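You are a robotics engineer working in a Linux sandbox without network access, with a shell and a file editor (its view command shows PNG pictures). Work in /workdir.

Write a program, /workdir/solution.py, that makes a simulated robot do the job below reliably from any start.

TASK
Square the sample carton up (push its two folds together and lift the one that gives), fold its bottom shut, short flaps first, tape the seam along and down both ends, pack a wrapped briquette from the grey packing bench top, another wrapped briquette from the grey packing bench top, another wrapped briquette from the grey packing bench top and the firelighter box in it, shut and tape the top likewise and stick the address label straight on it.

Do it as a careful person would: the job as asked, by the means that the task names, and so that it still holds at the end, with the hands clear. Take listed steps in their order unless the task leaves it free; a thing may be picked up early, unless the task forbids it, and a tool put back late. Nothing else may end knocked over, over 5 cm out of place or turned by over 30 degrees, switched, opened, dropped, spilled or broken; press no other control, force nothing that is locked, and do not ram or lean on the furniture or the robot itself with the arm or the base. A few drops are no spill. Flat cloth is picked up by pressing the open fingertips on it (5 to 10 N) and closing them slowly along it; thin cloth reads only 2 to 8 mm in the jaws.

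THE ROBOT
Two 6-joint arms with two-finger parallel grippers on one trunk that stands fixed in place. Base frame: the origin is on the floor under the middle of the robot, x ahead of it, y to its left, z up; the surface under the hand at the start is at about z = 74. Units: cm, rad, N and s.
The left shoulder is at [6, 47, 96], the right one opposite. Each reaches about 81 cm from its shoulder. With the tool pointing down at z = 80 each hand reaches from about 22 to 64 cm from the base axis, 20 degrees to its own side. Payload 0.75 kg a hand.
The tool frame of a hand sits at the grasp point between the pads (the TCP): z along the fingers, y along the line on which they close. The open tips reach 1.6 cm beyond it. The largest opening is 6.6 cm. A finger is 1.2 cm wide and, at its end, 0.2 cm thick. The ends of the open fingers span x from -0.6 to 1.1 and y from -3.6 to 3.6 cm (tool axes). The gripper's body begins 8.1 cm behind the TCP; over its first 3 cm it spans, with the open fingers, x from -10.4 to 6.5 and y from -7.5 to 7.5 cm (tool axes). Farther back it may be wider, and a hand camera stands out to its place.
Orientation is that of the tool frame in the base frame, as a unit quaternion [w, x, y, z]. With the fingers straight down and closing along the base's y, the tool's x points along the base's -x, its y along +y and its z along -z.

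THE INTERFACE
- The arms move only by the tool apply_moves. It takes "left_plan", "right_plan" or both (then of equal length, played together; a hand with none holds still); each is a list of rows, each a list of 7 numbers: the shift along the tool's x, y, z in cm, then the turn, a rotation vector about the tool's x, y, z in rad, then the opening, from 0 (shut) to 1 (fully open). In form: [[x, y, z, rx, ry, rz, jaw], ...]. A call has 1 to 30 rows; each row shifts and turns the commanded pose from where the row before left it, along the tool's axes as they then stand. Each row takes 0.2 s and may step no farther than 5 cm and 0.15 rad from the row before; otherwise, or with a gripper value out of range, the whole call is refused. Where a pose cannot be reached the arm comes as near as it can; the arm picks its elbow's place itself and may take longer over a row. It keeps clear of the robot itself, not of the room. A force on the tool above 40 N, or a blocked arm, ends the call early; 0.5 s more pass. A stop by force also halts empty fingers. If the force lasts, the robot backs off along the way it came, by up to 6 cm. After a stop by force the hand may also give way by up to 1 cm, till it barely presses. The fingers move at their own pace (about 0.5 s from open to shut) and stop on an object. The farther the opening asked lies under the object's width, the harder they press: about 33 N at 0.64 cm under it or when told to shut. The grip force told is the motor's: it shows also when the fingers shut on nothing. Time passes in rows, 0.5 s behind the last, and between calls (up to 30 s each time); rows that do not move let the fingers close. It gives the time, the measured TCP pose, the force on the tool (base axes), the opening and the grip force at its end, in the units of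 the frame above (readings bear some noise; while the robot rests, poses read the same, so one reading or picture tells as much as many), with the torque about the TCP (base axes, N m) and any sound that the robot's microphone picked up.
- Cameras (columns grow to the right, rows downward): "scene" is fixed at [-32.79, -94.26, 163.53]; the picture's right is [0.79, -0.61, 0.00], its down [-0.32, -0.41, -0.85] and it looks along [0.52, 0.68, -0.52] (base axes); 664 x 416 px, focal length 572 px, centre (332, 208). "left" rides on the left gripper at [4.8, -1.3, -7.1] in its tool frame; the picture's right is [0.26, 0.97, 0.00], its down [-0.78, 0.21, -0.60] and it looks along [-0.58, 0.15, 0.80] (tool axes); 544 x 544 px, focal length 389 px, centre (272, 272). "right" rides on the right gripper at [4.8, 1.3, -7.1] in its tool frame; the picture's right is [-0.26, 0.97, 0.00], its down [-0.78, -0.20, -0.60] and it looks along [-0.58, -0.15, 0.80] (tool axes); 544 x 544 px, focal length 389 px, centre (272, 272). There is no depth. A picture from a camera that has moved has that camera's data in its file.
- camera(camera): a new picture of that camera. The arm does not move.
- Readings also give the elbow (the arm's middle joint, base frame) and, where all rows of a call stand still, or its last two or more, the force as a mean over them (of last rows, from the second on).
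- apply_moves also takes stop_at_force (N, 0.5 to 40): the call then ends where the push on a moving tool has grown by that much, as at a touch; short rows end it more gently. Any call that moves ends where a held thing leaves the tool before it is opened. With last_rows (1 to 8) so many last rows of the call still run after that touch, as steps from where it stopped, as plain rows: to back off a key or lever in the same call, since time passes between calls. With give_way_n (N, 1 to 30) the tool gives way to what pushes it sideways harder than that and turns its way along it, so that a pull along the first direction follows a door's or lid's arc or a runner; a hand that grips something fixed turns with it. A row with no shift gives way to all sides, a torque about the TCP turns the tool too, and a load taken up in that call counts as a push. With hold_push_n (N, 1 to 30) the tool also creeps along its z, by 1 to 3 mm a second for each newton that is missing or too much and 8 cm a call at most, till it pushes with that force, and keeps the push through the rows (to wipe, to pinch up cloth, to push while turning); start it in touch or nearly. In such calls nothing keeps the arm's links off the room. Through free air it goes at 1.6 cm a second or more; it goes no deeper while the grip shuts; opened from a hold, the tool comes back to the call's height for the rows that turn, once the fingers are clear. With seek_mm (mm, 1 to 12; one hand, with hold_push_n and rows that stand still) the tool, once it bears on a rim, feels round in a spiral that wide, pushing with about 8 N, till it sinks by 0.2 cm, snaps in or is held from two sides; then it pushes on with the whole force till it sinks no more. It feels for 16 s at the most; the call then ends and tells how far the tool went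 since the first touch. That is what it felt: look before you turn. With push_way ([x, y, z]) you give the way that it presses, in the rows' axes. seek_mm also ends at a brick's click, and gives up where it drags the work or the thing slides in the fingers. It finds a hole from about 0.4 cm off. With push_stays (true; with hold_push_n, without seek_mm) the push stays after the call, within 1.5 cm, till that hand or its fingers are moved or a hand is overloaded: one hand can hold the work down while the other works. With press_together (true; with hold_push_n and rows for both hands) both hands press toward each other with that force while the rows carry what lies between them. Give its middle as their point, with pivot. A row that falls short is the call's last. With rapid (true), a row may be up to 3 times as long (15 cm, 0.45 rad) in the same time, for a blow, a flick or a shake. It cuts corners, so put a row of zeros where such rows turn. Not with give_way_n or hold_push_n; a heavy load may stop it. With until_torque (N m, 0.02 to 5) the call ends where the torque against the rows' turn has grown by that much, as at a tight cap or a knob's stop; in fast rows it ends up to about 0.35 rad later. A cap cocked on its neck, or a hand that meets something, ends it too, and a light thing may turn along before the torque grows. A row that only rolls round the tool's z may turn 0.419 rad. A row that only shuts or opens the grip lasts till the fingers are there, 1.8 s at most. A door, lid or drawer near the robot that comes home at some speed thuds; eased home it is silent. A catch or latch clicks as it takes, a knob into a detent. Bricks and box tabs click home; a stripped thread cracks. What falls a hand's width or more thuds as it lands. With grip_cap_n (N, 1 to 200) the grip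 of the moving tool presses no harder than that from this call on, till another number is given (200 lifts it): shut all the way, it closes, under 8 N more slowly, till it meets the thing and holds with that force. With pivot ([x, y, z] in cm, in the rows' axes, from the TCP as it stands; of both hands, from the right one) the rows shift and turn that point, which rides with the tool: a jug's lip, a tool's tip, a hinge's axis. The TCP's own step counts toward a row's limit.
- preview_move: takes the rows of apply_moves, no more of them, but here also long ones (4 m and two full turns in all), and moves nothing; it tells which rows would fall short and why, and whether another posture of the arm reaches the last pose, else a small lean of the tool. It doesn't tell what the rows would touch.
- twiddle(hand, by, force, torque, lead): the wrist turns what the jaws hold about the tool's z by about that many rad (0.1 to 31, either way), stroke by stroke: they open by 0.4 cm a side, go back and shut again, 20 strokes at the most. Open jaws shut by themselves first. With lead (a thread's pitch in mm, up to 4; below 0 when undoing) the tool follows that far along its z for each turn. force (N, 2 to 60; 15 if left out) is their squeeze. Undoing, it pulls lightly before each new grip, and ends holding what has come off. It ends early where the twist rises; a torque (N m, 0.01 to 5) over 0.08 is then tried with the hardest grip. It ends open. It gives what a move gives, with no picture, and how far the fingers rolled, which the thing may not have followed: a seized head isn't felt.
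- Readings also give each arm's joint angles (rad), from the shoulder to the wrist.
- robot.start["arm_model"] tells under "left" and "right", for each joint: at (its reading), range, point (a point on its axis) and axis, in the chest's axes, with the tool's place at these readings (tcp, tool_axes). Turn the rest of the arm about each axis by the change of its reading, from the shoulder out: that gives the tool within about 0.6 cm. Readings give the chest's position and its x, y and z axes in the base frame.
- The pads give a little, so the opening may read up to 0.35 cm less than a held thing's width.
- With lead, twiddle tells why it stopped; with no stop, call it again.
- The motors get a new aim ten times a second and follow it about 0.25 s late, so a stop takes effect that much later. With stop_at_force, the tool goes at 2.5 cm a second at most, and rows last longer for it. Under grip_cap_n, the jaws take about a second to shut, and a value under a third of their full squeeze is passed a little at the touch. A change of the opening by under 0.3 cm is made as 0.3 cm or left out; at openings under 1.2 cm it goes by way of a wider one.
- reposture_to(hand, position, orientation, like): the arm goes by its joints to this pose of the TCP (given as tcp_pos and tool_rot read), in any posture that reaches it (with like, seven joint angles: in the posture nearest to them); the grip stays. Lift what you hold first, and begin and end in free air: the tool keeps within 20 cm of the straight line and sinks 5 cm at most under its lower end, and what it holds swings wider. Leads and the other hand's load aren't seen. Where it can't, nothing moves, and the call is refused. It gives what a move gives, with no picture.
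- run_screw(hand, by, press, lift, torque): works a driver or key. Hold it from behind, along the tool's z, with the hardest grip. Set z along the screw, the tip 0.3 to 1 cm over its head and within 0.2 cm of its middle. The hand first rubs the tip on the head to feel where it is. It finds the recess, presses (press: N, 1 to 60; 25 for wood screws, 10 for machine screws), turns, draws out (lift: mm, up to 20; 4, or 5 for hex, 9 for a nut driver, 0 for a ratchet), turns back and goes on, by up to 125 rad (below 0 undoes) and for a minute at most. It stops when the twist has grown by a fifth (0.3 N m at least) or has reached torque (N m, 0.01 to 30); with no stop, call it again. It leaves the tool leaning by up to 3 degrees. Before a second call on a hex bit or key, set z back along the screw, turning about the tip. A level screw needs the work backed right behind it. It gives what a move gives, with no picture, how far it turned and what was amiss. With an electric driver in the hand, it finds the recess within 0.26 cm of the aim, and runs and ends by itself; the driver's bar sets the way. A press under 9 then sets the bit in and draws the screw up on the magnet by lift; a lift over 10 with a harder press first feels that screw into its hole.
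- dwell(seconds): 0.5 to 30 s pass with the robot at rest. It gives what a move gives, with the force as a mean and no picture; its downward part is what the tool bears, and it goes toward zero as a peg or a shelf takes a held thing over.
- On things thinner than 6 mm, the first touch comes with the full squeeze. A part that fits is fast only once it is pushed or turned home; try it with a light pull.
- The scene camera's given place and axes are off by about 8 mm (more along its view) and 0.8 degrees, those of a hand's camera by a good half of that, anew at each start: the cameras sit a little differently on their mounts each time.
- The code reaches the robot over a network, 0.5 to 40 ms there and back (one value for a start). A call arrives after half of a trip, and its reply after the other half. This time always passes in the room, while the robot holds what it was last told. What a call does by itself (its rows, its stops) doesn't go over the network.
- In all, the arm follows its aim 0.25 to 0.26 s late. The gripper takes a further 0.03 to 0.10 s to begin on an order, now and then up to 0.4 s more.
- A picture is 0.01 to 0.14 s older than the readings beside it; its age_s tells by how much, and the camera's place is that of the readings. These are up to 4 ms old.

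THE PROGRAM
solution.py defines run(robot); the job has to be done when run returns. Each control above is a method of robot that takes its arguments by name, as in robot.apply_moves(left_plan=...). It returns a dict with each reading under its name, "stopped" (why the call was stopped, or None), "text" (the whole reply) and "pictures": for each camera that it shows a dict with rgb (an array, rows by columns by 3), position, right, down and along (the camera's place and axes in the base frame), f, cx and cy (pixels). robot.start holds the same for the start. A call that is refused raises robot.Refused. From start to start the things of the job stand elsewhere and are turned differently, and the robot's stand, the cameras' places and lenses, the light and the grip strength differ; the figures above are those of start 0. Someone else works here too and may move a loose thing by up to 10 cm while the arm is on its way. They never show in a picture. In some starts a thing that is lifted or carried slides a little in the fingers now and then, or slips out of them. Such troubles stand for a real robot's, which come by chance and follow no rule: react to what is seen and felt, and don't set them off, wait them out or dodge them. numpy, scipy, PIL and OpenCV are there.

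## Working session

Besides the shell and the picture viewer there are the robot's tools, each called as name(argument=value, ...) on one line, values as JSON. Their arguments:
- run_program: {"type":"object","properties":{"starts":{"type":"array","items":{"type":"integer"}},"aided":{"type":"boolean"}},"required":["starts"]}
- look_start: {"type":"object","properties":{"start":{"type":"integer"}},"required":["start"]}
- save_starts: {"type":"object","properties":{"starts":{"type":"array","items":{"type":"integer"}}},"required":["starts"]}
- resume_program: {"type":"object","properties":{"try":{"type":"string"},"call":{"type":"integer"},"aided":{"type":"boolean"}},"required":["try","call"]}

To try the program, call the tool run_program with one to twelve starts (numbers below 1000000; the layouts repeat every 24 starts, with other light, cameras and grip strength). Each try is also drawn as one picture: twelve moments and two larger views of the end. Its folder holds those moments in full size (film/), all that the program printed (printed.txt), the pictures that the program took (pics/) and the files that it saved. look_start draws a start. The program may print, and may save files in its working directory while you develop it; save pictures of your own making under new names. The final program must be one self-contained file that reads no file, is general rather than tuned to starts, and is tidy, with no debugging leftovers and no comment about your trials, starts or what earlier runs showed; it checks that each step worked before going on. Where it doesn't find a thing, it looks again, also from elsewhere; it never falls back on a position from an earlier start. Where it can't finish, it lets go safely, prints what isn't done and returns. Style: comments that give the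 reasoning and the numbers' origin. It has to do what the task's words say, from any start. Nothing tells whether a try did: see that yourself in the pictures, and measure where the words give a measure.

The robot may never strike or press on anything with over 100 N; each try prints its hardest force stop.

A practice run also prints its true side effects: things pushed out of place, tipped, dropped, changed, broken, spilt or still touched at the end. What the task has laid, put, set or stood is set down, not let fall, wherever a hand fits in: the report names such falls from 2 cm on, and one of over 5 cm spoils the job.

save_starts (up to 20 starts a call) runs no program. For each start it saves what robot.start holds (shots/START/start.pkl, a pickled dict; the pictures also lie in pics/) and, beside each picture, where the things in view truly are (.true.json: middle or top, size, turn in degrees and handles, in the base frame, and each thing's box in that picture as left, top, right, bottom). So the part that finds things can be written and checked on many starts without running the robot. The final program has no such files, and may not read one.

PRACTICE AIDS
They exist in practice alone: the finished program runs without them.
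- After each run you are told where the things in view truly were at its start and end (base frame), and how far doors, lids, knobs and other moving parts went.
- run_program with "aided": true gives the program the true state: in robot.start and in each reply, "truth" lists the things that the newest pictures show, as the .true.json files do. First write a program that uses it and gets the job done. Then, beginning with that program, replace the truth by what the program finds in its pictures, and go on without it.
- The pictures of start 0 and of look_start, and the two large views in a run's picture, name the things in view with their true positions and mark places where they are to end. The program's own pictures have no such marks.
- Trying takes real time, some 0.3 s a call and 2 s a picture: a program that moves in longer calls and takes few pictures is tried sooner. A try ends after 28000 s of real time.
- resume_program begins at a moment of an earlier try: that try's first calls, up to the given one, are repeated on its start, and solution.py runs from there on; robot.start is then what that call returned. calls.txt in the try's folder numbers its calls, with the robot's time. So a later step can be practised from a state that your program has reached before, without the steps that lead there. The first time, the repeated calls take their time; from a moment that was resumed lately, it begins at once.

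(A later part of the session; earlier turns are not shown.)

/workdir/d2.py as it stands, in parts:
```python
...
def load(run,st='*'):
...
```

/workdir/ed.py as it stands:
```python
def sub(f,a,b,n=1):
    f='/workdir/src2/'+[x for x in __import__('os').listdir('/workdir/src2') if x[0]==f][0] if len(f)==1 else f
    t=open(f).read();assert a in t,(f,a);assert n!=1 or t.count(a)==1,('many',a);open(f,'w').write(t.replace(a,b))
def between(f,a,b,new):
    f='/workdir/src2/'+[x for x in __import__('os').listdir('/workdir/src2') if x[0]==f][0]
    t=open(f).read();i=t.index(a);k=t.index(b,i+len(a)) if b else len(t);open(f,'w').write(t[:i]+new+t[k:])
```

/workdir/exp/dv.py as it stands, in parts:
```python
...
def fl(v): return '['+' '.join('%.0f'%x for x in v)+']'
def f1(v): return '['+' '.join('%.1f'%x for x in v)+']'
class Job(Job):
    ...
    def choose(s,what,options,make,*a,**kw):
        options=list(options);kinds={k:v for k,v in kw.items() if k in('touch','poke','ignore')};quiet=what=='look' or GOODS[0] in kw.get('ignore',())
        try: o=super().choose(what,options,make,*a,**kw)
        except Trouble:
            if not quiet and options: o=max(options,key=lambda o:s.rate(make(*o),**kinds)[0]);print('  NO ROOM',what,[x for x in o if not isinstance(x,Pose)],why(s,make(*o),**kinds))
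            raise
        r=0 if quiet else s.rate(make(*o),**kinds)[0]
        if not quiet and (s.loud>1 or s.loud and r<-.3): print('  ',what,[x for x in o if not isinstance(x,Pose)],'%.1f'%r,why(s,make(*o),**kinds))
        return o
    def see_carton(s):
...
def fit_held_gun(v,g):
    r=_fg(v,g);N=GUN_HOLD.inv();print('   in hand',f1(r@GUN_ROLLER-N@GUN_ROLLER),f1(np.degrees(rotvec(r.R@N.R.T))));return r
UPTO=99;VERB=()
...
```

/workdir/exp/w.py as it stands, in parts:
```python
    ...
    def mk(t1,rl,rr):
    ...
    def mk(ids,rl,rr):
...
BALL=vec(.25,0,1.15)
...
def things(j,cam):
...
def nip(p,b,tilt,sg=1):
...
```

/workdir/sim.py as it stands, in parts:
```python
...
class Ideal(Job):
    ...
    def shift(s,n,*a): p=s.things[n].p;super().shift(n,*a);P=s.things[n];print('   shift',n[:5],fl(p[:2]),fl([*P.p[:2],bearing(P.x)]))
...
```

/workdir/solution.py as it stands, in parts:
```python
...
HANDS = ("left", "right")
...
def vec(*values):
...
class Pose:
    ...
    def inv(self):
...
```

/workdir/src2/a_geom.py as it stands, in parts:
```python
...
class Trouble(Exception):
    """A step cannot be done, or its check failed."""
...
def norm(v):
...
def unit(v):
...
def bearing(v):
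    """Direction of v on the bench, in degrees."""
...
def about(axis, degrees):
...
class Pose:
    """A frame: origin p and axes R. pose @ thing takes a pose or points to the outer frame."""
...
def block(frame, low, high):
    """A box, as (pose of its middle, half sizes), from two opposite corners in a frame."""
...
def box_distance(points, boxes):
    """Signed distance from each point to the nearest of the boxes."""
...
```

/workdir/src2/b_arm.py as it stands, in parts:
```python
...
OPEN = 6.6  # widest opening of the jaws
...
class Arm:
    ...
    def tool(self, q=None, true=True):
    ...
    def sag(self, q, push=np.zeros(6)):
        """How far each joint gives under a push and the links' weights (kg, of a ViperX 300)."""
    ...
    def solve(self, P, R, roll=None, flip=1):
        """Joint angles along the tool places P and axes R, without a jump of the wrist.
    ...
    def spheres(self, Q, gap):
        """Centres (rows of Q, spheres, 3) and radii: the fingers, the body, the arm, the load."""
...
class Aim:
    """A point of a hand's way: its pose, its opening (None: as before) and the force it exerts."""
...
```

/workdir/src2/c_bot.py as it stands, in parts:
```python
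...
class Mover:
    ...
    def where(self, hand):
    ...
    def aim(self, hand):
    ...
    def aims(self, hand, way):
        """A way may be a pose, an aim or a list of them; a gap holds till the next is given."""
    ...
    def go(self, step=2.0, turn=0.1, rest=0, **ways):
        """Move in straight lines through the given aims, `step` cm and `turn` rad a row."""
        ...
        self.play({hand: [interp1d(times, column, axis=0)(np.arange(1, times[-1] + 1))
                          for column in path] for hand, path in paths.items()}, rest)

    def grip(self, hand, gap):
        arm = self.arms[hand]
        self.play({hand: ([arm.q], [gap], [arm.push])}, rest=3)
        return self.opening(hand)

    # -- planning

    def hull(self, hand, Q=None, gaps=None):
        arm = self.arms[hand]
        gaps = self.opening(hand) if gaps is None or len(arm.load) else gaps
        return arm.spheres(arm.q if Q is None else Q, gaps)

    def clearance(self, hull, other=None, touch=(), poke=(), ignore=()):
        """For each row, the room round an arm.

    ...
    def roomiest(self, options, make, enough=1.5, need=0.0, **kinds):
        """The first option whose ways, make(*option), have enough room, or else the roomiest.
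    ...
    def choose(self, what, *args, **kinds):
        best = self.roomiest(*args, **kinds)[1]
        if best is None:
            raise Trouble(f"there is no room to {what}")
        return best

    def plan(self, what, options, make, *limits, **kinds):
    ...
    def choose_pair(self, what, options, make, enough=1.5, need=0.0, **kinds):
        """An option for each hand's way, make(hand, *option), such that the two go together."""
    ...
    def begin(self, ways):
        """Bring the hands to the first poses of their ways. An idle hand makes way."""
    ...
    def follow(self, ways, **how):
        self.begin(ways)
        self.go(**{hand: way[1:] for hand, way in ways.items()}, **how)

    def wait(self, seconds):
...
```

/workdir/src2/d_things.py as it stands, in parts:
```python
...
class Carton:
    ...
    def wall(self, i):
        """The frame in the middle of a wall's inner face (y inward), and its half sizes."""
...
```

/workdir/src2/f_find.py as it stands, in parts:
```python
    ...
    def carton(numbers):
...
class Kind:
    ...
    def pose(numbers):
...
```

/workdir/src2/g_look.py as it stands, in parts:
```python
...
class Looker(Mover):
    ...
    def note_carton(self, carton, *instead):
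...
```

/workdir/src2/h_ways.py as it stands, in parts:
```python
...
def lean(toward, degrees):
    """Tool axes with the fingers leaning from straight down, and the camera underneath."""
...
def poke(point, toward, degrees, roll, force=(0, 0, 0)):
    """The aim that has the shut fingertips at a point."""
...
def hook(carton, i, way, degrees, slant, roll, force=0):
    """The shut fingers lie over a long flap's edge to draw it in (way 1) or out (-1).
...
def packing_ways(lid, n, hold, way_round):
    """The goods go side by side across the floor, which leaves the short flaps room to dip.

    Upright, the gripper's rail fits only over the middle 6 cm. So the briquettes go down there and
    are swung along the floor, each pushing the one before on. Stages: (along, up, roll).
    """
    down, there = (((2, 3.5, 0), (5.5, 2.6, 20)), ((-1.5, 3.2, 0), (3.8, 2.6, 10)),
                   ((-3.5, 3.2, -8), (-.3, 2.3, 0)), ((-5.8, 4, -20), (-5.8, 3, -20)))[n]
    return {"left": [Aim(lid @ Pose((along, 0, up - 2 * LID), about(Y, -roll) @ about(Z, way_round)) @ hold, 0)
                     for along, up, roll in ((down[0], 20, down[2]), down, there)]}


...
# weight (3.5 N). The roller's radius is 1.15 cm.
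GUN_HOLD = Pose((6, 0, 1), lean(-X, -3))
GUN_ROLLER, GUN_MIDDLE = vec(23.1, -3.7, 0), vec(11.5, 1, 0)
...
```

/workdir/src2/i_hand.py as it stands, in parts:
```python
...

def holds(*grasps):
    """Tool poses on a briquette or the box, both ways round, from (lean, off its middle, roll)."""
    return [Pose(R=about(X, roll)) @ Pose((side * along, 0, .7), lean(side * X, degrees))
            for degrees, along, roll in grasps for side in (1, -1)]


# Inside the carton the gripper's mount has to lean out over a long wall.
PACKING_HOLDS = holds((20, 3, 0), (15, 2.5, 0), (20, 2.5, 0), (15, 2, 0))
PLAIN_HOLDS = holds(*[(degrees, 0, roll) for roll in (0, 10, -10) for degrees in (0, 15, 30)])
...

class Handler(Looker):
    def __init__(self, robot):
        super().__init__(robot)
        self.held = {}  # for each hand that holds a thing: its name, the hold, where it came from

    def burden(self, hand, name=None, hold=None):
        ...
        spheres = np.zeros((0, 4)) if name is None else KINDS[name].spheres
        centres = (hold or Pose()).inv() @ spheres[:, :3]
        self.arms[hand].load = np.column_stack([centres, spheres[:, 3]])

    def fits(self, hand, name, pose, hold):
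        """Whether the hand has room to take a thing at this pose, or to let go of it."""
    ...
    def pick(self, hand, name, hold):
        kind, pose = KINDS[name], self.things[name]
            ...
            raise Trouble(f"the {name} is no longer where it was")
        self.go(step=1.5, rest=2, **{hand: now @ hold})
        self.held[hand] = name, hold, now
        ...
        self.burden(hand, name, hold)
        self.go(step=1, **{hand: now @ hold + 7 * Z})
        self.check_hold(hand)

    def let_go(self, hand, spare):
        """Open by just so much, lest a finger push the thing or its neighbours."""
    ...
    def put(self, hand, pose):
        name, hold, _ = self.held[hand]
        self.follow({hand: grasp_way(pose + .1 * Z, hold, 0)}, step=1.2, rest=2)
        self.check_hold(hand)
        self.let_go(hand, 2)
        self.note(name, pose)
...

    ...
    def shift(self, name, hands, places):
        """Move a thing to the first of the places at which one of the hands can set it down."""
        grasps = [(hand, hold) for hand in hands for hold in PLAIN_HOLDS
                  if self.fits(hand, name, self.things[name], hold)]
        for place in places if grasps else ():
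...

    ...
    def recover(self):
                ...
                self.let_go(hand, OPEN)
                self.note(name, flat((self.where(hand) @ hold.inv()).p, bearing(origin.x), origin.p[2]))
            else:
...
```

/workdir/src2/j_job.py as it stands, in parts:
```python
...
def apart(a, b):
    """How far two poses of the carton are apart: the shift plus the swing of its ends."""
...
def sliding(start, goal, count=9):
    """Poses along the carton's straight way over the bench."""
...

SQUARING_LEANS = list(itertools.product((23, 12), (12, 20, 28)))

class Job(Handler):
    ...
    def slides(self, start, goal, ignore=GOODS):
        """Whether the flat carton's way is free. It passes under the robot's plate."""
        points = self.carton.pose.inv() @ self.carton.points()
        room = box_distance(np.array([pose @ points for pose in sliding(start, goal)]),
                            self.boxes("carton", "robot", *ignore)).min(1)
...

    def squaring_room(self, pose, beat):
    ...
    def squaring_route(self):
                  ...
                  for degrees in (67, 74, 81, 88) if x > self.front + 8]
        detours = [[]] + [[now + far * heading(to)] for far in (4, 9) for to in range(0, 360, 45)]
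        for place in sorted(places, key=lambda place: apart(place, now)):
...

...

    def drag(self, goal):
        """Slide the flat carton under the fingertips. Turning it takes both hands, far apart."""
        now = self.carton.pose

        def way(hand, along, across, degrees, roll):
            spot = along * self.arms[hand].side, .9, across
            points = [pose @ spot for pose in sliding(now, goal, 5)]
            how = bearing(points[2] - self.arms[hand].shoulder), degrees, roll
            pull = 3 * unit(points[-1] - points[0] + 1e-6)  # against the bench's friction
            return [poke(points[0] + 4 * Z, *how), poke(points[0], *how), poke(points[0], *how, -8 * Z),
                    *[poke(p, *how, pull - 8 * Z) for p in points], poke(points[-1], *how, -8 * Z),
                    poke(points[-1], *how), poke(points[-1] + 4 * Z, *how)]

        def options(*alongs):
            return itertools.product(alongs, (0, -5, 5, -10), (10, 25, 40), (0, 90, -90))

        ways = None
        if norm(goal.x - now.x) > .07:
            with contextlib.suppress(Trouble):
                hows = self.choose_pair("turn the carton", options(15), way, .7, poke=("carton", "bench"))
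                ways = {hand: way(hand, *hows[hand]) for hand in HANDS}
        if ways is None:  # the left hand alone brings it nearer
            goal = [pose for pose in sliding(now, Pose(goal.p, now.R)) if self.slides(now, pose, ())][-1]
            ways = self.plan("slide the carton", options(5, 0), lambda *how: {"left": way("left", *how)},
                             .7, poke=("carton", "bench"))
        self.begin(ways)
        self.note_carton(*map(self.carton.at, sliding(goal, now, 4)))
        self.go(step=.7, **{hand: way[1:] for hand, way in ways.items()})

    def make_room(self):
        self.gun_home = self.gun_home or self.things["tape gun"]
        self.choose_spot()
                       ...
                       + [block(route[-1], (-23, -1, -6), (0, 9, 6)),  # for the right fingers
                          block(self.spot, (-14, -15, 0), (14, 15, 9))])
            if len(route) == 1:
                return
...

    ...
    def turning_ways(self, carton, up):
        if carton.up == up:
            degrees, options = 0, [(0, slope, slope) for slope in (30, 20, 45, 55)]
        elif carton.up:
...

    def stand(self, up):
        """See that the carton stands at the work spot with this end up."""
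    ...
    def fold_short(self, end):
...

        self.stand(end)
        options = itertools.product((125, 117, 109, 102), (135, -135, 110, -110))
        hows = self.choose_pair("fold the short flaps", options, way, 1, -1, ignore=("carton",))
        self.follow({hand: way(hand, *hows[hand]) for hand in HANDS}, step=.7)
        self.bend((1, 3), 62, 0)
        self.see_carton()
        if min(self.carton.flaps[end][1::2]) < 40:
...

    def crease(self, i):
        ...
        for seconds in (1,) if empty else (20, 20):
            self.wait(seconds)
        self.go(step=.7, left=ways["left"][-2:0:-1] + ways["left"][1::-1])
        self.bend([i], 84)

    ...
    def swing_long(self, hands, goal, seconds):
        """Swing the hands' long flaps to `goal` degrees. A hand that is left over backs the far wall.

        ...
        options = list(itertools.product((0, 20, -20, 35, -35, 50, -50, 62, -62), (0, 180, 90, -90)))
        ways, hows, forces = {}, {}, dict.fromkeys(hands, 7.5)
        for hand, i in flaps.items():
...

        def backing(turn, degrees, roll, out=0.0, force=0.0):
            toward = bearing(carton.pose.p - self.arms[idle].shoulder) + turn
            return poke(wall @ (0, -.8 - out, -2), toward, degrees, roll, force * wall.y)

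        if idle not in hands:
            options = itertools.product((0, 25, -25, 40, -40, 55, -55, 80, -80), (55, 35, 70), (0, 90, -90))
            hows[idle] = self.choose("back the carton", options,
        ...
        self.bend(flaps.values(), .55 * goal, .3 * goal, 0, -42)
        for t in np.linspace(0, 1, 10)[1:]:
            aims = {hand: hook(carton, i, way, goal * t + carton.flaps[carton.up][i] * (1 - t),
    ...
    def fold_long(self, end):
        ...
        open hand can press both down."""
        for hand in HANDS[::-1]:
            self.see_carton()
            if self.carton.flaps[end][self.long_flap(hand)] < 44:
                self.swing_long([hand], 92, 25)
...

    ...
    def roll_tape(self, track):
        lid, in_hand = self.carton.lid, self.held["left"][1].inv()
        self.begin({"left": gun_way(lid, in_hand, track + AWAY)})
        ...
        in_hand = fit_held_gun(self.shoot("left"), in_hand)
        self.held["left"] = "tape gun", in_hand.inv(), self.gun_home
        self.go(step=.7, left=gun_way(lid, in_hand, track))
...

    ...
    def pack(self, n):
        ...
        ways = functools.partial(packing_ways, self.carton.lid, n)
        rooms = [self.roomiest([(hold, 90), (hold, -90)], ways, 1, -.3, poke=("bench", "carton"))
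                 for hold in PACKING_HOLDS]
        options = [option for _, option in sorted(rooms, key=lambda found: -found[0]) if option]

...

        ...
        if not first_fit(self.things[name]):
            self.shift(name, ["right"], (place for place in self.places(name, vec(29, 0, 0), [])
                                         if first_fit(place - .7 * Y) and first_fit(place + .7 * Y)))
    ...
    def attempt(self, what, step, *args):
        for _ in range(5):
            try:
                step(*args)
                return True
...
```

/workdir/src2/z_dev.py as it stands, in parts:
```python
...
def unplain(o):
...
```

```bash
cd /workdir && python3 - <<'E'
from ed import *
between('j','''        detours = [[]]''','''        if best is None:''','''        # It may first be slid without turning: off what is in its way, into the right hand's reach.
        vias = [via for via in [now] + [Pose((x, y, now.p[2]), now.R) for x in range(29, 45, 3)
                                        for y in range(14, 41, 3)]
                if norm((via @ (-15, 0, -10) - self.arms["right"].shoulder)[:2]) < 69]
        for place in sorted(places, key=lambda place: apart(place, now)):
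            room = self.squaring_room(place, most) if most < 1.3 else most
            for via in sorted(vias * int(room > most), key=lambda v: 2 * apart(v, now) + apart(v, place)):
                if self.slides(via, place) and self.slides(now, via):
                    most, best = room + .2, [now, place] if via is now else [now, via, place]
                    break
''')
between('j','    def drag(','''        self.begin(ways)
        self.note_carton(*map''','''    def drag(self, goal):
        """Slide the flat carton under the fingertips, as far as they get in one go.

        Turning it takes both hands, far apart.
        """
        now = self.carton.pose

        def way(hand, along, across, degrees, roll):
            spot = along * self.arms[hand].side, .9, across
            points = [pose @ spot for pose in sliding(now, goal, 5)]
            how = bearing(points[2] - self.arms[hand].shoulder), degrees, roll
            pull = 3 * unit(points[-1] - points[0])  # against the bench's friction
            return [poke(points[0] + 4 * Z, *how), poke(points[0], *how), poke(points[0], *how, -8 * Z),
                    *[poke(p, *how, pull - 8 * Z) for p in points], poke(points[-1], *how, -8 * Z),
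                    poke(points[-1], *how), poke(points[-1] + 4 * Z, *how)]

        def options(*alongs):
            return itertools.product(alongs, (0, -5, 5, -10), (10, 25, 40), (0, 90, -90))

        try:
            if norm(goal.x - now.x) > .05:
                hows = self.choose_pair("turn the carton", options(15), way, .7, poke=("carton", "bench"))
                ways = {hand: way(hand, *hows[hand]) for hand in HANDS}
            else:
                ways = self.plan("slide the carton", options(5, 0), lambda *how: {"left": way("left", *how)},
                                 .7, poke=("carton", "bench"))
        except Trouble:
            if apart(now, goal) < 5:
                raise
            return self.drag(sliding(now, goal)[5])
''')
sub('j','''        points = self.carton.pose.inv() @ self.carton.points()
        room = box_distance(np.array([pose @ points for''','''        points = vec(*itertools.product(np.linspace(-18.5, 18.5, 11), [0], np.linspace(-12.7, 12.7, 9)))
        room = box_distance(np.array([pose @ points for''')
sub('j','''            if len(route) == 1:''','''            if len(route) == 1:''')
sub('j','''                          block(self.spot, (-14, -15, 0), (14, 15, 9))])''','''                          block(self.spot, (-14, -15, 0), (14, 15, 9)),
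                          block(self.gun_home, (-9, -9, -3), (25, 11, 3))])''')
sub('j','''        def backing(turn, degrees, roll, out=0.0, force=0.0):''','''        def backing(depth, turn, degrees, roll, out=0.0, force=0.0):''')
sub('j','wall @ (0, -.8 - out, -2)','wall @ (0, -.8 - out, -depth)')
sub('j','''itertools.product((0, 25, -25, 40, -40, 55, -55, 80, -80), (55, 35, 70), (0, 90, -90))''','''itertools.product((2, 4), (0, 25, -25, 40, -40, 55, -55, 80, -80), (55, 35, 70),
                                        (0, 90, -90))''')
sub('j','self.shift(name, ["right"], (place','self.shift(name, HANDS, (place')
between('i','def holds(','class Handler','''def holds(degrees, along, roll, gap):
    """Aims on a briquette or the box, both ways round: leaning along it, off its middle, rolled."""
    return [Aim(Pose(R=about(X, roll)) @ Pose((side * along, 0, .7), lean(side * X, degrees)), gap)
            for side in (1, -1)]


def all_holds(name, leans, rolls):
    """Where the fully open jaws have no room, 1.4 cm more than the thing's width must do."""
    return [hold for gap in (OPEN, KINDS[name].width + 1.4) for roll in rolls for grasp in leans
            for hold in holds(*grasp, roll, gap)]


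def grasp_way(pose, hold):
    return [Aim(pose @ hold.pose + up * Z, hold.gap) for up in (7, 0)]


''')
sub('i','''        centres = (hold or Pose()).inv() @ spheres[:, :3]''','''        centres = (hold.pose if hold else Pose()).inv() @ spheres[:, :3]''')
sub('i','''**{hand: now @ hold})''','''**{hand: now @ hold.pose})''')
sub('i','''now @ hold + 7 * Z''','''now @ hold.pose + 7 * Z''')
sub('i','''grasp_way(pose + .1 * Z, hold, 0)''','''grasp_way(pose + .1 * Z, Aim(hold.pose))''')
sub('i','''        grasps = [(hand, hold) for hand in hands for hold in PLAIN_HOLDS
                  if self.fits(hand, name, self.things[name], hold)]''','''        options = all_holds(name, ((0, 0), (15, 0), (30, 0), (15, -3), (15, 3)), (0, 10, -10, 20, -20))
        grasps = [(hand, hold) for hand in hands for hold in itertools.islice(
            (hold for hold in options if self.fits(hand, name, self.things[name], hold)), 6)]''')
sub('i','hold.inv()).p','hold.pose.inv()).p')
sub('i','self.let_go(hand, 2)','self.let_go(hand, 1.4)')
sub('h','GUN_HOLD = Pose((6, 0, 1), lean(-X, -3))','GUN_HOLD = Aim(Pose((6, 0, 1), lean(-X, -3)), 5.5)')
sub('h','about(Z, way_round)) @ hold, 0)','about(Z, way_round)) @ hold.pose, 0)')
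sub('j','self.held["left"][1].inv()','self.held["left"][1].pose.inv()')
sub('j','"tape gun", in_hand.inv(), self','"tape gun", Aim(in_hand.inv()), self')
sub('j','for hold in PACKING_HOLDS]','''for hold in all_holds(name, ((20, 3), (15, 2.5), (20, 2.5), (15, 2)), [0])]''')
sub('j','''        rooms = [self.roomiest([(hold, 90)''','''        # Inside the carton the gripper's mount has to lean out over a long wall.
        rooms = [self.roomiest([(hold, 90)''')
E
sed -i 's/N=GUN_HOLD.inv()/N=GUN_HOLD.pose.inv()/; s/not isinstance(x,Pose)/not isinstance(x,Aim)/g' exp/dv.py; sed -i 's/grep -v "\\\[30 -1 "/grep -Ev "\\] \\[30 (0|-1|-2) "/' simall; cat simall; bash simall
```

```text
(./py sim.py 24 25 26 27 28 > tmp/o1 2>&1 &  ./py sim.py 30 31 33 39 44 > tmp/o2 2>&1; wait); cat tmp/o1 tmp/o2 | grep -Ev "\] \[30 (0|-1|-2) "
#### start 24
   spot [35.0 25.0 66.0]
   shift first [38 6] [32 -10 0]
   shift third [32 14] [37 -18 0]
   drag [41 38 119] [29 35 119]
   drag [29 35 119] [34 28 88]
   shift first [32 -10] [32 0 -30]
   shift third [37 -18] [32 0 -30]
   shift firel [48 -10] [32 0 -30]
  NO ROOM back the carton [2, 40, 35, -90]  l/3: carton r0 s10 -1.1;
FAIL fold the top's long flaps there is no room to back the carton
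GAVE UP
#### start 25
   spot [36.0 22.0 69.0]
   shift first [34 -4] [37 -19 0]
   drag [34 23 52] [35 20 52]
   drag [35 20 52] [36 20 67]
Traceback (most recent call last):
  File "/workdir/sim.py", line 40, in <module>
    print('#### start',st);r=R();r.start,S=world(int(st));j=Ideal(r);j.__dict__.update(unplain(S));j.k=1;main(j)
                                                                                                         ~~~~^^^
  File "/workdir/exp/dv.py", line 72, in main
    if not j.attempt(*S[j.k]): print('GAVE UP');return
           ~~~~~~~~~^^^^^^^^^
  File "/workdir/sim.py", line 28, in attempt
    try: step(*a)
         ~~~~^^^^
  File "/workdir/src2/j_job.py", line 417, in label
    self.burden(hand, "label", nip(Pose(), way_round).pose)
    ~~~~~~~~~~~^^^^^^^^^^^^^^^^^^^^^^^^^^^^^^^^^^^^^^^^^^^^
  File "/workdir/src2/i_hand.py", line 31, in burden
    centres = (hold.pose if hold else Pose()).inv() @ spheres[:, :3]
               ^^^^^^^^^
AttributeError: 'Pose' object has no attribute 'pose'
#### start 30
   spot [38.0 15.0 63.0]
   shift third [26 -8] [25 -36 -60]
   drag [32 14 127] [36 12 88]
Traceback (most recent call last):
  File "/workdir/sim.py", line 40, in <module>
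    print('#### start',st);r=R();r.start,S=world(int(st));j=Ideal(r);j.__dict__.update(unplain(S));j.k=1;main(j)
                                                                                                         ~~~~^^^
  File "/workdir/exp/dv.py", line 72, in main
    if not j.attempt(*S[j.k]): print('GAVE UP');return
           ~~~~~~~~~^^^^^^^^^
  File "/workdir/sim.py", line 28, in attempt
    try: step(*a)
         ~~~~^^^^
  File "/workdir/src2/j_job.py", line 417, in label
    self.burden(hand, "label", nip(Pose(), way_round).pose)
    ~~~~~~~~~~~^^^^^^^^^^^^^^^^^^^^^^^^^^^^^^^^^^^^^^^^^^^^
  File "/workdir/src2/i_hand.py", line 31, in burden
    centres = (hold.pose if hold else Pose()).inv() @ spheres[:, :3]
               ^^^^^^^^^
AttributeError: 'Pose' object has no attribute 'pose'
```

```bash
cd /workdir && python3 - <<'E'
from ed import *
sub('j','nip(Pose(), way_round).pose)','nip(Pose(), way_round))')
sub('j','''        for hand in HANDS[::-1]:
            self.see_carton()
            if self.carton.flaps''','''        self.stand(end)
        if min(self.carton.flaps[end]) < -15:  # they hang over the walls that are to be backed
            self.swing_long(HANDS, 30, .5)
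            self.see_carton()
        for hand in HANDS[::-1]:
            if self.carton.flaps''')
E
bash simall
```

```text
#### start 24
   spot [35.0 25.0 66.0]
   shift first [38 6] [32 -10 0]
   shift third [32 14] [37 -18 0]
   drag [41 38 119] [29 35 119]
   drag [29 35 119] [34 28 88]
   shift first [32 -10] [32 0 -30]
   shift third [37 -18] [32 0 -30]
   shift firel [48 -10] [32 0 -30]
FAIL lay the label on there is no room to take the label
GAVE UP
#### start 25
   spot [36.0 22.0 69.0]
   shift first [34 -4] [37 -19 0]
   drag [34 23 52] [35 20 52]
   drag [35 20 52] [36 20 67]
END 499 135.8
#### start 26
   spot [38.0 18.0 66.0]
   shift third [26 -6] [25 -28 -60]
   drag [37 16 55] [37 16 67]
END 494 136.8
#### start 27
   spot [36.0 19.0 69.0]
   shift third [26 -3] [30 -34 30]
   drag [40 23 102] [37 20 88]
END 494 125.5
#### start 28
   spot [34.0 18.0 72.0]
   drag [36 19 61] [36 18 67]
END 480 131.8
#### start 30
   spot [38.0 15.0 63.0]
   shift third [26 -8] [25 -36 -60]
   drag [32 14 127] [36 12 88]
END 494 141.3
#### start 31
   spot [36.0 23.0 66.0]
   shift secon [34 7] [52 -13 0]
   shift third [34 16] [34 84 30]
   drag [54 33 107] [32 35 107]
   drag [32 35 107] [35 28 88]
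   shift first [42 -4] [32 0 -30]
   shift secon [52 -13] [32 0 -30]
   shift firel [40 -16] [32 0 -30]
END 499 114.9
#### start 33
   spot [34.0 26.0 72.0]
FAIL make room there is no place to square the carton
GAVE UP
#### start 39
   spot [34.0 25.0 72.0]
FAIL make room there is no room to move the third briquette
GAVE UP
#### start 44
   spot [34.0 18.0 72.0]
   shift first [28 -4] [42 -24 30]
   drag [31 22 64] [35 20 74]
END 496 140.3
```

```bash
cd /workdir && python3 - <<'E'
from ed import *
sub('j','''        for _ in range(5):
            try:
                step''','''        for _ in range(ATTEMPTS):
            try:
                step''')
sub('j','''SQUARING_LEANS = list''','''ATTEMPTS = 5
SQUARING_LEANS = list''')
E
echo "ATTEMPTS=2;UPTO=7;VERB=(1,)" > exp/o.py; python3 mk.py exp/dv.py exp/o.py
```

```text
(no output)
```

run_program(starts=[27], aided=true)

```text
start 27: the program ran to its end; ended at 406 s after 184 calls; force stops 0; side effects: none; picture: runs/063_start27/film.png
truly, at the start (base frame, cm): wrapped briquette middle [29.9, -13.8, 75.9], turned -15.0 degrees; sample carton inside top [34.6, 29.6, 81.8], turned -78.0 degrees; wrapped briquette middle [27.6, -25.0, 75.9], turned -136.0 degrees; wrapped briquette middle [26.5, -3.2, 75.9], turned -23.0 degrees; firelighter box middle [40.0, -24.5, 75.5], turned -141.0 degrees; address label middle [47.0, -10.4, 81.5], turned -53.0 degrees; sample carton front bottom flap middle [30.3, 28.6, 74.2], turned to 0.0 degrees (shut 90.0, open 0.0); sample carton back bottom flap middle [33.5, 14.0, 75.1], turned to 0.0 degrees (shut 90.0, open 0.0); sample carton left bottom flap middle [29.9, 32.1, 74.8], turned to 0.0 degrees (shut 90.0, open 0.0); sample carton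 back wall middle [42.2, 15.9, 75.1], turned to 178.0 degrees (shut 90.0, open 0.0); sample carton left wall middle [38.2, 34.0, 74.8], turned to 2.0 degrees (shut 90.0, open 0.0); sample carton right bottom flap middle [34.6, 10.6, 74.4], turned to -0.0 degrees (shut 90.0, open 0.0); sample carton front top flap middle [47.6, 32.5, 74.2], turned to 0.0 degrees (shut 90.0, open 0.0); sample carton left top flap middle [46.5, 35.8, 74.8], turned to 0.0 degrees (shut 90.0, open 0.0); sample carton back top flap middle [50.8, 17.8, 75.1], turned to 0.0 degrees (shut 90.0, open 0.0); label feeder middle [49.1, -8.8, 77.7], turned -53.0 degrees
truly, at the end (base frame, cm): sample carton middle [30.6, 20.7, 86.6], turned -110.0 degrees; wrapped briquette middle [29.9, -13.8, 75.9], turned -15.0 degrees; sample carton inside top [37.8, 18.1, 91.1], turned -110.0 degrees; wrapped briquette middle [27.6, -25.0, 75.9], turned -136.0 degrees; wrapped briquette middle [26.5, -3.2, 75.9], turned -23.0 degrees; firelighter box middle [40.0, -24.5, 75.5], turned -141.0 degrees; address label middle [47.0, -10.4, 81.5], turned -53.0 degrees; sample carton left bottom flap middle [40.1, 24.7, 90.9], turned to 96.9 degrees (shut 90.0, open 0.0); sample carton right bottom flap middle [35.3, 10.7, 90.8], turned to 98.0 degrees (shut 90.0, open 0.0); sample carton front bottom flap middle [30.5, 20.7, 95.5], turned to -1.3 degrees (shut 90.0, open 0.0); sample carton right wall middle [33.9, 7.2, 86.6], turned to 87.4 degrees (shut 90.0, open 0.0); sample carton left wall middle [41.6, 28.2, 86.6], turned to 87.4 degrees (shut 90.0, open 0.0); sample carton back bottom flap middle [43.0, 15.4, 95.0], turned to 29.9 degrees (shut 90.0, open 0.0); sample carton back wall middle [44.8,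 14.8, 86.6], turned to 92.6 degrees (shut 90.0, open 0.0); sample carton right top flap middle [33.8, 7.2, 78.2], turned to -0.0 degrees (shut 90.0, open 0.0); sample carton left top flap middle [41.6, 28.2, 78.2], turned to 0.0 degrees (shut 90.0, open 0.0)
truly, parts that move: sample carton front bottom flap turns from 90 (shut) to 0 (open) degrees: 0 at the start, -1.5 to 1.1 on the way, -1.3 at the end; sample carton back bottom flap turns from 90 (shut) to 0 (open) degrees: 0 at the start, -1.5 to 38.1 on the way, 29.9 at the end; sample carton left bottom flap turns from 90 (shut) to 0 (open) degrees: 0 at the start, 0 to 172 on the way, 96.9 at the end; sample carton back wall turns from 90 (shut) to 0 (open) degrees: 178 at the start, 45 to 178 on the way, 92.6 at the end; sample carton left wall turns from 90 (shut) to 0 (open) degrees: 2 at the start, 2 to 135 on the way, 87.4 at the end; sample carton right bottom flap turns from 90 (shut) to 0 (open) degrees: -0 at the start, -0 to 172 on the way, 98 at the end; sample carton front top flap turns from 90 (shut) to 0 (open) degrees: 0 at the start, -1.6 to 2 on the way, 1 at the end; sample carton left top flap turns from 90 (shut) to 0 (open) degrees: 0 at the start, 0 to 0 on the way, 0 at the end
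0.2] r0.4 F [-5. -5. -2.] g 6.61  
#77 l [ 40.6  11.7 128.4] d [ 0.2  0.1 -0.1] r0.4 F [ 4. -2.  1.] g 6.61  
#78 l [ 28.8  39.8 105.1] d [0.1 0.1 0.1] r0.3 F [ 3. -1.  0.] g 6.61  
  #80 carton [40.4 22.8 102.1] 2 [0 0 0 0] sh 0.96 err [-0.1 -0.4 -0.1 -0.4] true 2 [0 0 0 -0]
#81 l [37.3 37.5 80.6] d [0.1 0.1 0. ] r0.1 F [ 1. -1.  1.] g 0.0  
#82 r [43.4  8.  80.6] d [-0.1  0.   0.2] r0.3 F [-2. -2.  1.] g 0.0  
#83 l [37.6 35.  79.3] d [ 0.1 -0.  -0.1] r0.3 F [ 1. -0. -4.] g 0.0  
#83 r [36.3  4.8 79.3] d [-0.2 -0.4 -0.9] r1.5 F [ 0.  1. -3.] g 0.0  
#84 l [37.6 35.  80.6] d [-0.  -0.  -0.1] r0.5 F [-0. -0. -4.] g 0.0  
#84 r [36.3  4.8 80.6] d [-0.1 -0.1 -0.6] r0.9 F [ 0.  2. -1.] g 0.0  
#85 r [ 42.6  -3.3 101.9] d [ 0.  -0.1  0. ] r0.2 F [-6. -3. -1.] g 6.61  
#88 l [ 30.   39.5 105. ] d [ 0.   0.2 -0.1] r0.4 F [-1.  0. -2.] g 6.61  
  #90 carton [37.7 19.9 88.3] 2 [0 0 0 0] sh 0.96 err [-0.1 -0.4 -0.1 -0.3] true 2 [0 0 0 -0]
== 2 square the carton @90 t=179.6
  #96 carton [37.7 19.9 88.3] 2 [0 0 0 0] sh 0.94 err [-0.1 -0.4 -0.1 -0.4] true 2 [nan nan 0 -0]
  #110 carton [38.4 19.6 88.0] 88 [0 0 0 0] sh 0.83 err [-0.2 -0.3 -0.1 -0.4] true 88 [0 0 0 -0]
== 3 fold the bottom's short flaps @110 t=227.3
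  #116 carton [38.5 19.5 88.0] 88 [0 0 0 0] sh 0.83 err [-0.1 -0.4 -0.1 -0.4] true 88 [nan 0 0 -0]
  #127 carton [36.0 20.1 67.5] 92 [0 2 1 -1] sh 0.85 err [-0.1 -0.4 0.0 -0.7] true 91 [1 0 0 0]
  #137 carton [36.4 20.4 65.9] 88 [-2 57 -1 62] sh 0.78 err [-0.2 -0.4 0.0 -0.5] true 87 [-2 55 -2 52]
== 4 fold the bottom's long flaps @146 t=325.0
  #153 carton [36.3 19.7 65.6] 88 [-2 84 -1 84] sh 0.79 err [-0.2 -0.4 0.0 -0.4] true 87 [-1 97 -1 98]
  #174 carton [37.5 17.4 69.4] 87 [-1 84 30 84] sh 0.71 err [-0.2 -0.3 0.0 -0.3] true 87 [-1 97 30 98]
Trying to fold the bottom's long flaps: a long flap has not folded.
#175 reposture left [ 0.    0.01  0.    0.01 -0.   -0.    0.  ]
#176 reposture right [ 0.    0.02  0.    0.01 -0.    0.    0.  ]
  #182 carton [37.5 17.4 69.5] 87 [-2 84 30 85] sh 0.77 err [-0.2 -0.3 0.0 -0.3] true 87 [-1 97 30 98]
  NO ROOM turn the carton over [(0, 20, 20), (0, 20, 20)]  l/17: bench r0 s18 -2.7; tape gun r15 s25 -3.9; r/17: joint3 r10 -0.2; bench r0 s18 -2.7; second briquette r0 s25 -1.9; third briquette r0 s20 -3.1;
Trying to fold the bottom's long flaps: there is no room to turn the carton over.
#183 reposture left [ 0.    0.01  0.    0.01 -0.   -0.    0.  ]
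#184 reposture right [ 0.    0.02  0.    0.01 -0.    0.    0.  ]
GAVE UP
```

```bash
cd /workdir && cat > lg.py <<'E'
exec(open('/workdir/d2.py').read())
a=sys.argv[1].split(':');L=load(a[0],a[1] if len(a)>1 else '*');lo,hi=map(int,sys.argv[2].split('-'));hs=sys.argv[3] if len(sys.argv)>3 else 'lr'
for n,name,r in L['log']:
    if lo<=n<=hi:
        S=unplain(L['states'][n]);F=S['carton'].lid if len(sys.argv)<5 else Pose();o=f'#{n} {name[:3]}'
        for h in HANDS:
            if h[0] in hs:
                A=S['arms'][h];m=A.tool(np.delete(r[h+'_joint angles'],2));c=A.tool()
                o+=f" | {h[0]} {f1(F.inv()@(c@BALL))} d{f1((m@BALL-c@BALL)@F.R)} P{fl(A.push[:3]@F.R)} F{fl(np.array(r[h+'_ft_force'])@F.R)} g{r[h+'_finger_gap']:.1f}"
        print(o,r.get('heard',''),(r['stopped'] or '')[:80])
E
./py lg.py 63 154-170
```

```text
#154 app | l [18.6 7.8 13.3] d[0.2 -0.1 -0.0] P[0 0 0] F[-2 3 -1] g6.6 | r [-5.8 -11.5 8.6] d[-0.0 0.0 0.2] P[0 0 0] F[-6 2 -1] g0.0  
#155 app | l [-12.2 16.2 -2.5] d[0.2 0.1 -0.1] P[0 0 0] F[1 -1 1] g0.0 | r [-5.8 -11.5 8.6] d[0.1 0.0 0.4] P[0 0 0] F[-4 2 0] g0.0  
#156 app | l [-5.2 10.8 -2.2] d[0.2 0.0 -0.1] P[0 0 0] F[0 -1 1] g0.0 | r [-5.8 -11.5 8.6] d[0.1 -0.0 0.4] P[0 0 0] F[-5 1 -0] g0.0  
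#157 app | l [-5.2 8.3 -2.2] d[0.1 -0.1 -0.1] P[0 0 0] F[1 2 0] g0.0 | r [-5.8 -9.8 5.6] d[0.2 -0.1 -0.8] P[0 0 0] F[8 -2 -0] g0.0  
#158 app | l [-5.2 8.3 -2.2] d[0.2 -0.2 -0.2] P[0 -6 0] F[1 7 -1] g0.0 | r [-5.8 -8.3 5.9] d[0.1 0.3 -1.1] P[0 6 -5] F[7 -5 2] g0.0  
#159 app | l [-5.2 8.3 -2.2] d[0.3 -0.2 -0.2] P[-0 -5 0] F[2 5 2] g0.0 | r [-5.8 -6.8 5.8] d[-0.0 -0.3 -1.1] P[0 5 -4] F[6 -7 1] g0.0  
#160 app | l [-5.2 8.3 -2.2] d[0.3 -0.2 -0.2] P[-0 -4 0] F[2 7 -1] g0.0 | r [-5.8 -5.5 5.4] d[-0.1 -1.2 -0.8] P[-0 4 -3] F[5 -6 2] g0.0  
#161 app | l [-5.2 8.3 -2.2] d[0.3 -0.2 -0.2] P[-0 -5 0] F[2 7 0] g0.0 | r [-5.8 -4.3 4.8] d[-0.0 -2.3 -0.6] P[0 5 -4] F[6 -8 4] g0.0  
#162 app | l [-5.2 8.3 -2.2] d[0.3 -0.1 -0.2] P[-0 -5 0] F[1 8 -0] g0.0 | r [-5.8 -3.5 4.1] d[-0.3 -2.8 -0.9] P[0 5 -6] F[4 -10 6] g0.0  
#163 app | l [-5.2 8.3 -2.2] d[0.5 -0.3 -0.2] P[-0 -5 0] F[1 1 -0] g0.0 | r [-5.8 -2.8 3.4] d[-0.3 3.6 -1.7] P[0 5 -9] F[1 1 1] g0.0  
#164 app | l [-5.2 8.3 -2.2] d[0.4 -0.4 -0.0] P[-0 -2 0] F[1 0 0] g0.0 | r [-5.8 -2.3 2.5] d[-0.2 1.3 -1.0] P[0 2 -5] F[0 -0 2] g0.0  
#165 app | l [-5.2 8.3 -2.2] d[0.2 -0.3 -0.0] P[-0 -0 0] F[1 -1 1] g0.0 | r [-5.8 -1.9 1.5] d[-0.0 0.6 -0.5] P[0 0 -3] F[1 -1 2] g0.0  
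#166 app | l [-5.2 8.3 -2.2] d[-0.0 -0.2 -0.0] P[0 0 0] F[-0 1 -0] g0.0 | r [-5.8 -1.7 0.4] d[-0.0 0.2 -0.4] P[-0 -0 -3] F[1 1 2] g0.0  
#167 dwe | l [-5.2 8.3 -2.2] d[0.1 -0.3 -0.0] P[0 0 0] F[-1 -0 -0] g0.0 | r [-5.8 -1.7 0.4] d[-0.2 0.2 -1.1] P[-0 -0 -3] F[-1 -1 1] g0.0  
#168 app | l [-5.2 10.8 -2.2] d[0.2 -0.1 0.1] P[0 0 0] F[-1 -2 -1] g0.0 | r [-5.8 -1.7 8.4] d[0.1 0.2 -0.8] P[0 0 0] F[1 1 -2] g0.0  
#169 app | l [-5.2 10.8 -2.2] d[0.3 -0.1 -0.0] P[0 0 0] F[-1 -2 -0] g0.0 | r [-20.3 -4.9 11.9] d[0.2 -0.0 -0.5] P[0 0 0] F[6 -1 0] g6.5  
#170 dwe | l [-5.2 10.8 -2.2] d[0.3 -0.1 0.0] P[0 0 0] F[-2 -3 -2] g0.0 | r [-20.3 -4.9 11.9] d[0.2 -0.0 -0.5] P[0 0 0] F[5 -1 1] g6.5  
```

```bash
cd /workdir && python3 - <<'E'
from ed import *
sub('c','''    # -- planning
''','''    def lag(self, hand):
        return self.aim(hand).p - self.where(hand).p

    def needed_force(self, hand, most):
        """The force that the hand should be told to exert, to make good most of its lag."""
        arm = self.arms[hand]
        give = [arm.tool(arm.q + arm.sag(arm.q) - arm.sag(arm.q, np.r_[newton, 0, 0, 0])).p - arm.tool().p
                for newton in (X, Y, Z)]
        # 0.15 cm/N is added, so that friction does not call for much force where the arm is stiff.
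        force = arm.push[:3] + .8 * np.linalg.solve(give + .15 * np.eye(3), self.lag(hand))
        return force * min(1, most / norm(force))

    # -- planning
''')
between('j','''        for t in np.linspace(0, 1, 10)[1:]:''','''        self.wait(seconds)
        self.go(step=.7, **{hand: ways''','''        aims, done = {hand: ways[hand][2] for hand in hands}, 0
        count = math.ceil(max(abs(goal - carton.flaps[carton.up][list(flaps.values())])) / 8)
        for _ in range(2 * count + 4):
            if max(norm(self.lag(hand)) for hand in hands) < 1.1:
                done += 1
            if done > count + 1:
                break
            for hand, i in flaps.items():
                degrees = np.interp(done, (0, count), (carton.flaps[carton.up][i], goal))
                extra[hand] += self.needed_force(hand, 15) - aims[hand].push[:3]
                aims[hand] = hook(carton, i, way, degrees, *hows[hand], min(4 * done, 7))
                aims[hand].push[:3] += extra[hand]
            if idle not in hands:
                aims[idle] = backing(*hows[idle], 0, -.6 * aims[hands[0]].push[:3] @ wall.y)
            self.go(step=.7, **aims)
        else:
            raise Trouble("a long flap is stuck")
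''')
sub('j','ways, hows, forces = {}, {}, dict.fromkeys(hands, 7.5)','ways, hows, extra = {}, {}, {hand: np.zeros(3) for hand in hands}')
sub('j','''[(0, slope, slope) for slope in (30, 20, 45, 55)]''','''[(90 - 90 * up, slope, slope) for slope in (30, 20, 45, 55)]''')
E
echo "ATTEMPTS=2;UPTO=7" > exp/o.py; cat > m <<'E'
#!/bin/bash
cd /workdir; python3 mk.py exp/dv.py exp/o.py "$@"
E
chmod +x m; ./m 63 146
```

```text
(no output)
```

resume_program(try="063_start27", call=146, aided=true)

```text
start 27: the program ran to its end; ended at 789 s after 215 calls; force stops 0; side effects: none; picture: runs/064_start27/film.png
truly, at the start (base frame, cm): wrapped briquette middle [29.9, -13.8, 75.9], turned -15.0 degrees; sample carton inside top [34.6, 29.6, 81.8], turned -78.0 degrees; wrapped briquette middle [27.6, -25.0, 75.9], turned -136.0 degrees; wrapped briquette middle [26.5, -3.2, 75.9], turned -23.0 degrees; firelighter box middle [40.0, -24.5, 75.5], turned -141.0 degrees; address label middle [47.0, -10.4, 81.5], turned -53.0 degrees; sample carton front bottom flap middle [30.3, 28.6, 74.2], turned to 0.0 degrees (shut 90.0, open 0.0); sample carton back bottom flap middle [33.5, 14.0, 75.1], turned to 0.0 degrees (shut 90.0, open 0.0); sample carton left bottom flap middle [29.9, 32.1, 74.8], turned to 0.0 degrees (shut 90.0, open 0.0); sample carton back wall middle [42.2, 15.9, 75.1], turned to 178.0 degrees (shut 90.0, open 0.0); sample carton left wall middle [38.2, 34.0, 74.8], turned to 2.0 degrees (shut 90.0, open 0.0); sample carton right bottom flap middle [34.6, 10.6, 74.4], turned to -0.0 degrees (shut 90.0, open 0.0); sample carton front top flap middle [47.6, 32.5, 74.2], turned to 0.0 degrees (shut 90.0, open 0.0); sample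 carton left top flap middle [46.5, 35.8, 74.8], turned to 0.0 degrees (shut 90.0, open 0.0); sample carton back top flap middle [50.8, 17.8, 75.1], turned to 0.0 degrees (shut 90.0, open 0.0); label feeder middle [49.1, -8.8, 77.7], turned -53.0 degrees
truly, at the end (base frame, cm): wrapped briquette middle [29.9, -13.8, 75.9], turned -15.0 degrees; sample carton inside top [50.5, 20.1, 91.1], turned -171.0 degrees; wrapped briquette middle [27.6, -25.0, 75.9], turned -136.0 degrees; wrapped briquette middle [26.5, -3.2, 75.9], turned -23.0 degrees; firelighter box middle [40.0, -24.5, 75.5], turned -141.0 degrees; address label middle [47.0, -10.4, 81.5], turned -53.0 degrees; sample carton back bottom flap middle [50.6, 16.2, 91.7], turned to 90.5 degrees (shut 90.0, open 0.0); red tape gun middle [38.7, 52.9, 76.9], turned 12.0 degrees; sample carton right bottom flap middle [42.9, 18.7, 90.8], turned to 98.1 degrees (shut 90.0, open 0.0); sample carton back wall middle [51.2, 12.4, 86.6], turned to 92.0 degrees (shut 90.0, open 0.0); sample carton front bottom flap middle [49.8, 23.9, 91.7], turned to 90.2 degrees (shut 90.0, open 0.0); sample carton right wall middle [39.2, 18.2, 86.6], turned to 88.0 degrees (shut 90.0, open 0.0); sample carton back top flap middle [51.3, 12.4, 77.8], turned to -0.5 degrees (shut 90.0, open 0.0); sample carton right top flap middle [39.2, 18.2, 78.2], turned to -0.0 degrees (shut 90.0, open 0.0); label feeder middle [49.1, -8.8, 77.7], turned -53.0 degrees; carton leaflet middle [70.5, 26.9, 87.3], turned -79.0 degrees
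truly, parts that move: sample carton front bottom flap turns from 90 (shut) to 0 (open) degrees: 0 at the start, -1.5 to 90.9 on the way, 90.2 at the end; sample carton back bottom flap turns from 90 (shut) to 0 (open) degrees: 0 at the start, -1.5 to 90.8 on the way, 90.5 at the end; sample carton left bottom flap turns from 90 (shut) to 0 (open) degrees: 0 at the start, 0 to 172 on the way, 97 at the end; sample carton back wall turns from 90 (shut) to 0 (open) degrees: 178 at the start, 45 to 178 on the way, 92 at the end; sample carton left wall turns from 90 (shut) to 0 (open) degrees: 2 at the start, 2 to 135 on the way, 88 at the end; sample carton right bottom flap turns from 90 (shut) to 0 (open) degrees: -0 at the start, -0 to 172 on the way, 98.1 at the end; sample carton front top flap turns from 90 (shut) to 0 (open) degrees: 0 at the start, -1.1 to 3.5 on the way, 0.4 at the end; sample carton left top flap turns from 90 (shut) to 0 (open) degrees: 0 at the start, 0 to 1.6 on the way, 1.6 at the end
 -0.    0.    0.  ]
  #191 carton [37.9 18.1 66.2] 87 [-0 85 20 83] sh 0.73 err [-0.3 -0.3 0.0 -0.1] true 87 [-1 97 20 98]
  #200 carton [36.1 20.1 68.9] 90 [-2 85 20 83] sh 0.83 err [-0.2 -0.3 0.0 -0.5] true 90 [-1 97 20 98]
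  #226 carton [36.2 19.9 69.6] 90 [-1 83 54 83] sh 0.88 err [-0.2 -0.4 0.0 -0.4] true 90 [-1 97 54 98]
  #250 carton [36.6 19.7 71.5] 88 [53 83 54 84] sh 0.84 err [-0.2 -0.4 0.0 -0.4] true 88 [54 97 53 98]
== 5 tack the bottom shut @250 t=560.8
  #256 carton [36.6 19.7 71.6] 89 [54 85 54 85] sh 0.83 err [-0.2 -0.4 0.0 -0.3] true 88 [54 97 53 98]
  #261 carton [36.6 19.8 71.8] 87 [90 90 90 90] sh 0.84 err [-0.1 -0.3 0.0 -0.3] true 88 [90 97 91 98]
  #264 tape gun [30.0 49.2 11.2] 
   in hand [-0.4 0.0 0.1] [0.0 -0.6 0.0]
#275 l [ 40.4  34.5 109.5] d [-0.1 -0.1  0.3] r2.4 F [ 2. -3.  4.] g 2.18  {'heard': 'rip, rip, rip, rip'}
#276 l [43.5 43.9 98.2] d [-0.  -0.7  0.5] r10.3 F [1. 1. 5.] g 2.38  {'heard': 'rip, rip, rip'}
#280 l [ 42.1  39.6 101.7] d [ 0.2 -0.   1.3] r11.5 F [2. 2. 6.] g 2.48  {'heard': 'rip'}
#285 l [ 44.1  45.8 112.8] d [ 0.  -0.  -0.2] r0.5 F [ 2.  1. -6.] g 2.27  {'heard': 'snap'}
  #290 carton [36.3 19.7 71.7] 88 [90 90 90 90] sh 0.86 err [-0.3 -0.4 0.0 -0.1] true 88 [91 98 91 99]
== 6 tape the bottom @290 t=633.5
  #293 carton [36.3 19.7 71.8] 88 [90 90 90 90] sh 0.87 err [-0.3 -0.4 0.0 -0.1] true 88 [91 98 91 99]
   in hand [-0.4 0.0 0.1] [0.0 0.4 0.0]
#300 l [ 27.3  -3.7 101.5] d [ 0.1  0.2 -0.7] r0.5 F [-2. -5. -8.] g 2.29  {'heard': 'rip'}
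#301 l [ 30.7   6.8 109.7] d [-0.7 -0.3 -0.6] r2.6 F [-1. -4. -2.] g 2.18  {'heard': 'rip'}
#302 l [ 36.9  25.5 110.1] d [-0.4 -0.4 -0.8] r3.8 F [-0. -6. -0.] g 2.72  {'heard': 'rip'}
#303 l [ 42.4  42.1 106.8] d [ 0.2  0.1 -0.2] r1.7 F [ 0. -1. -2.] g 2.18  {'heard': 'snap'}
  #332 carton [50.1 19.5 9.4] 88 [90 90 90 90] sh 0.84 err [-0.1 -0.5 0.0 0.0] true 88 [90 97 90 98]
Trying to tape the bottom: the tape is not all along the seam and down both ends.
#333 reposture left [ 0.    0.01  0.    0.01 -0.   -0.    0.  ]
#334 reposture right [ 0.    0.02  0.    0.01 -0.    0.    0.  ]
  #340 carton [50.1 19.5 9.0] 88 [90 90 90 90] sh 0.82 err [-0.2 -0.5 0.0 -0.4] true 88 [90 97 90 98]
  #343 tape gun [32.5 49.3 11.0] err [0.1 -0.4 0.0]
   in hand [-0.1 0.0 1.3] [0.0 -3.2 0.0]
Trying to tape the bottom: the left arm cannot reach along its way.
#355 reposture left [ 0.    0.01  0.    0.01 -0.    0.    0.  ]
#356 reposture right [ 0.    0.02  0.    0.01 -0.    0.    0.  ]
GAVE UP
```

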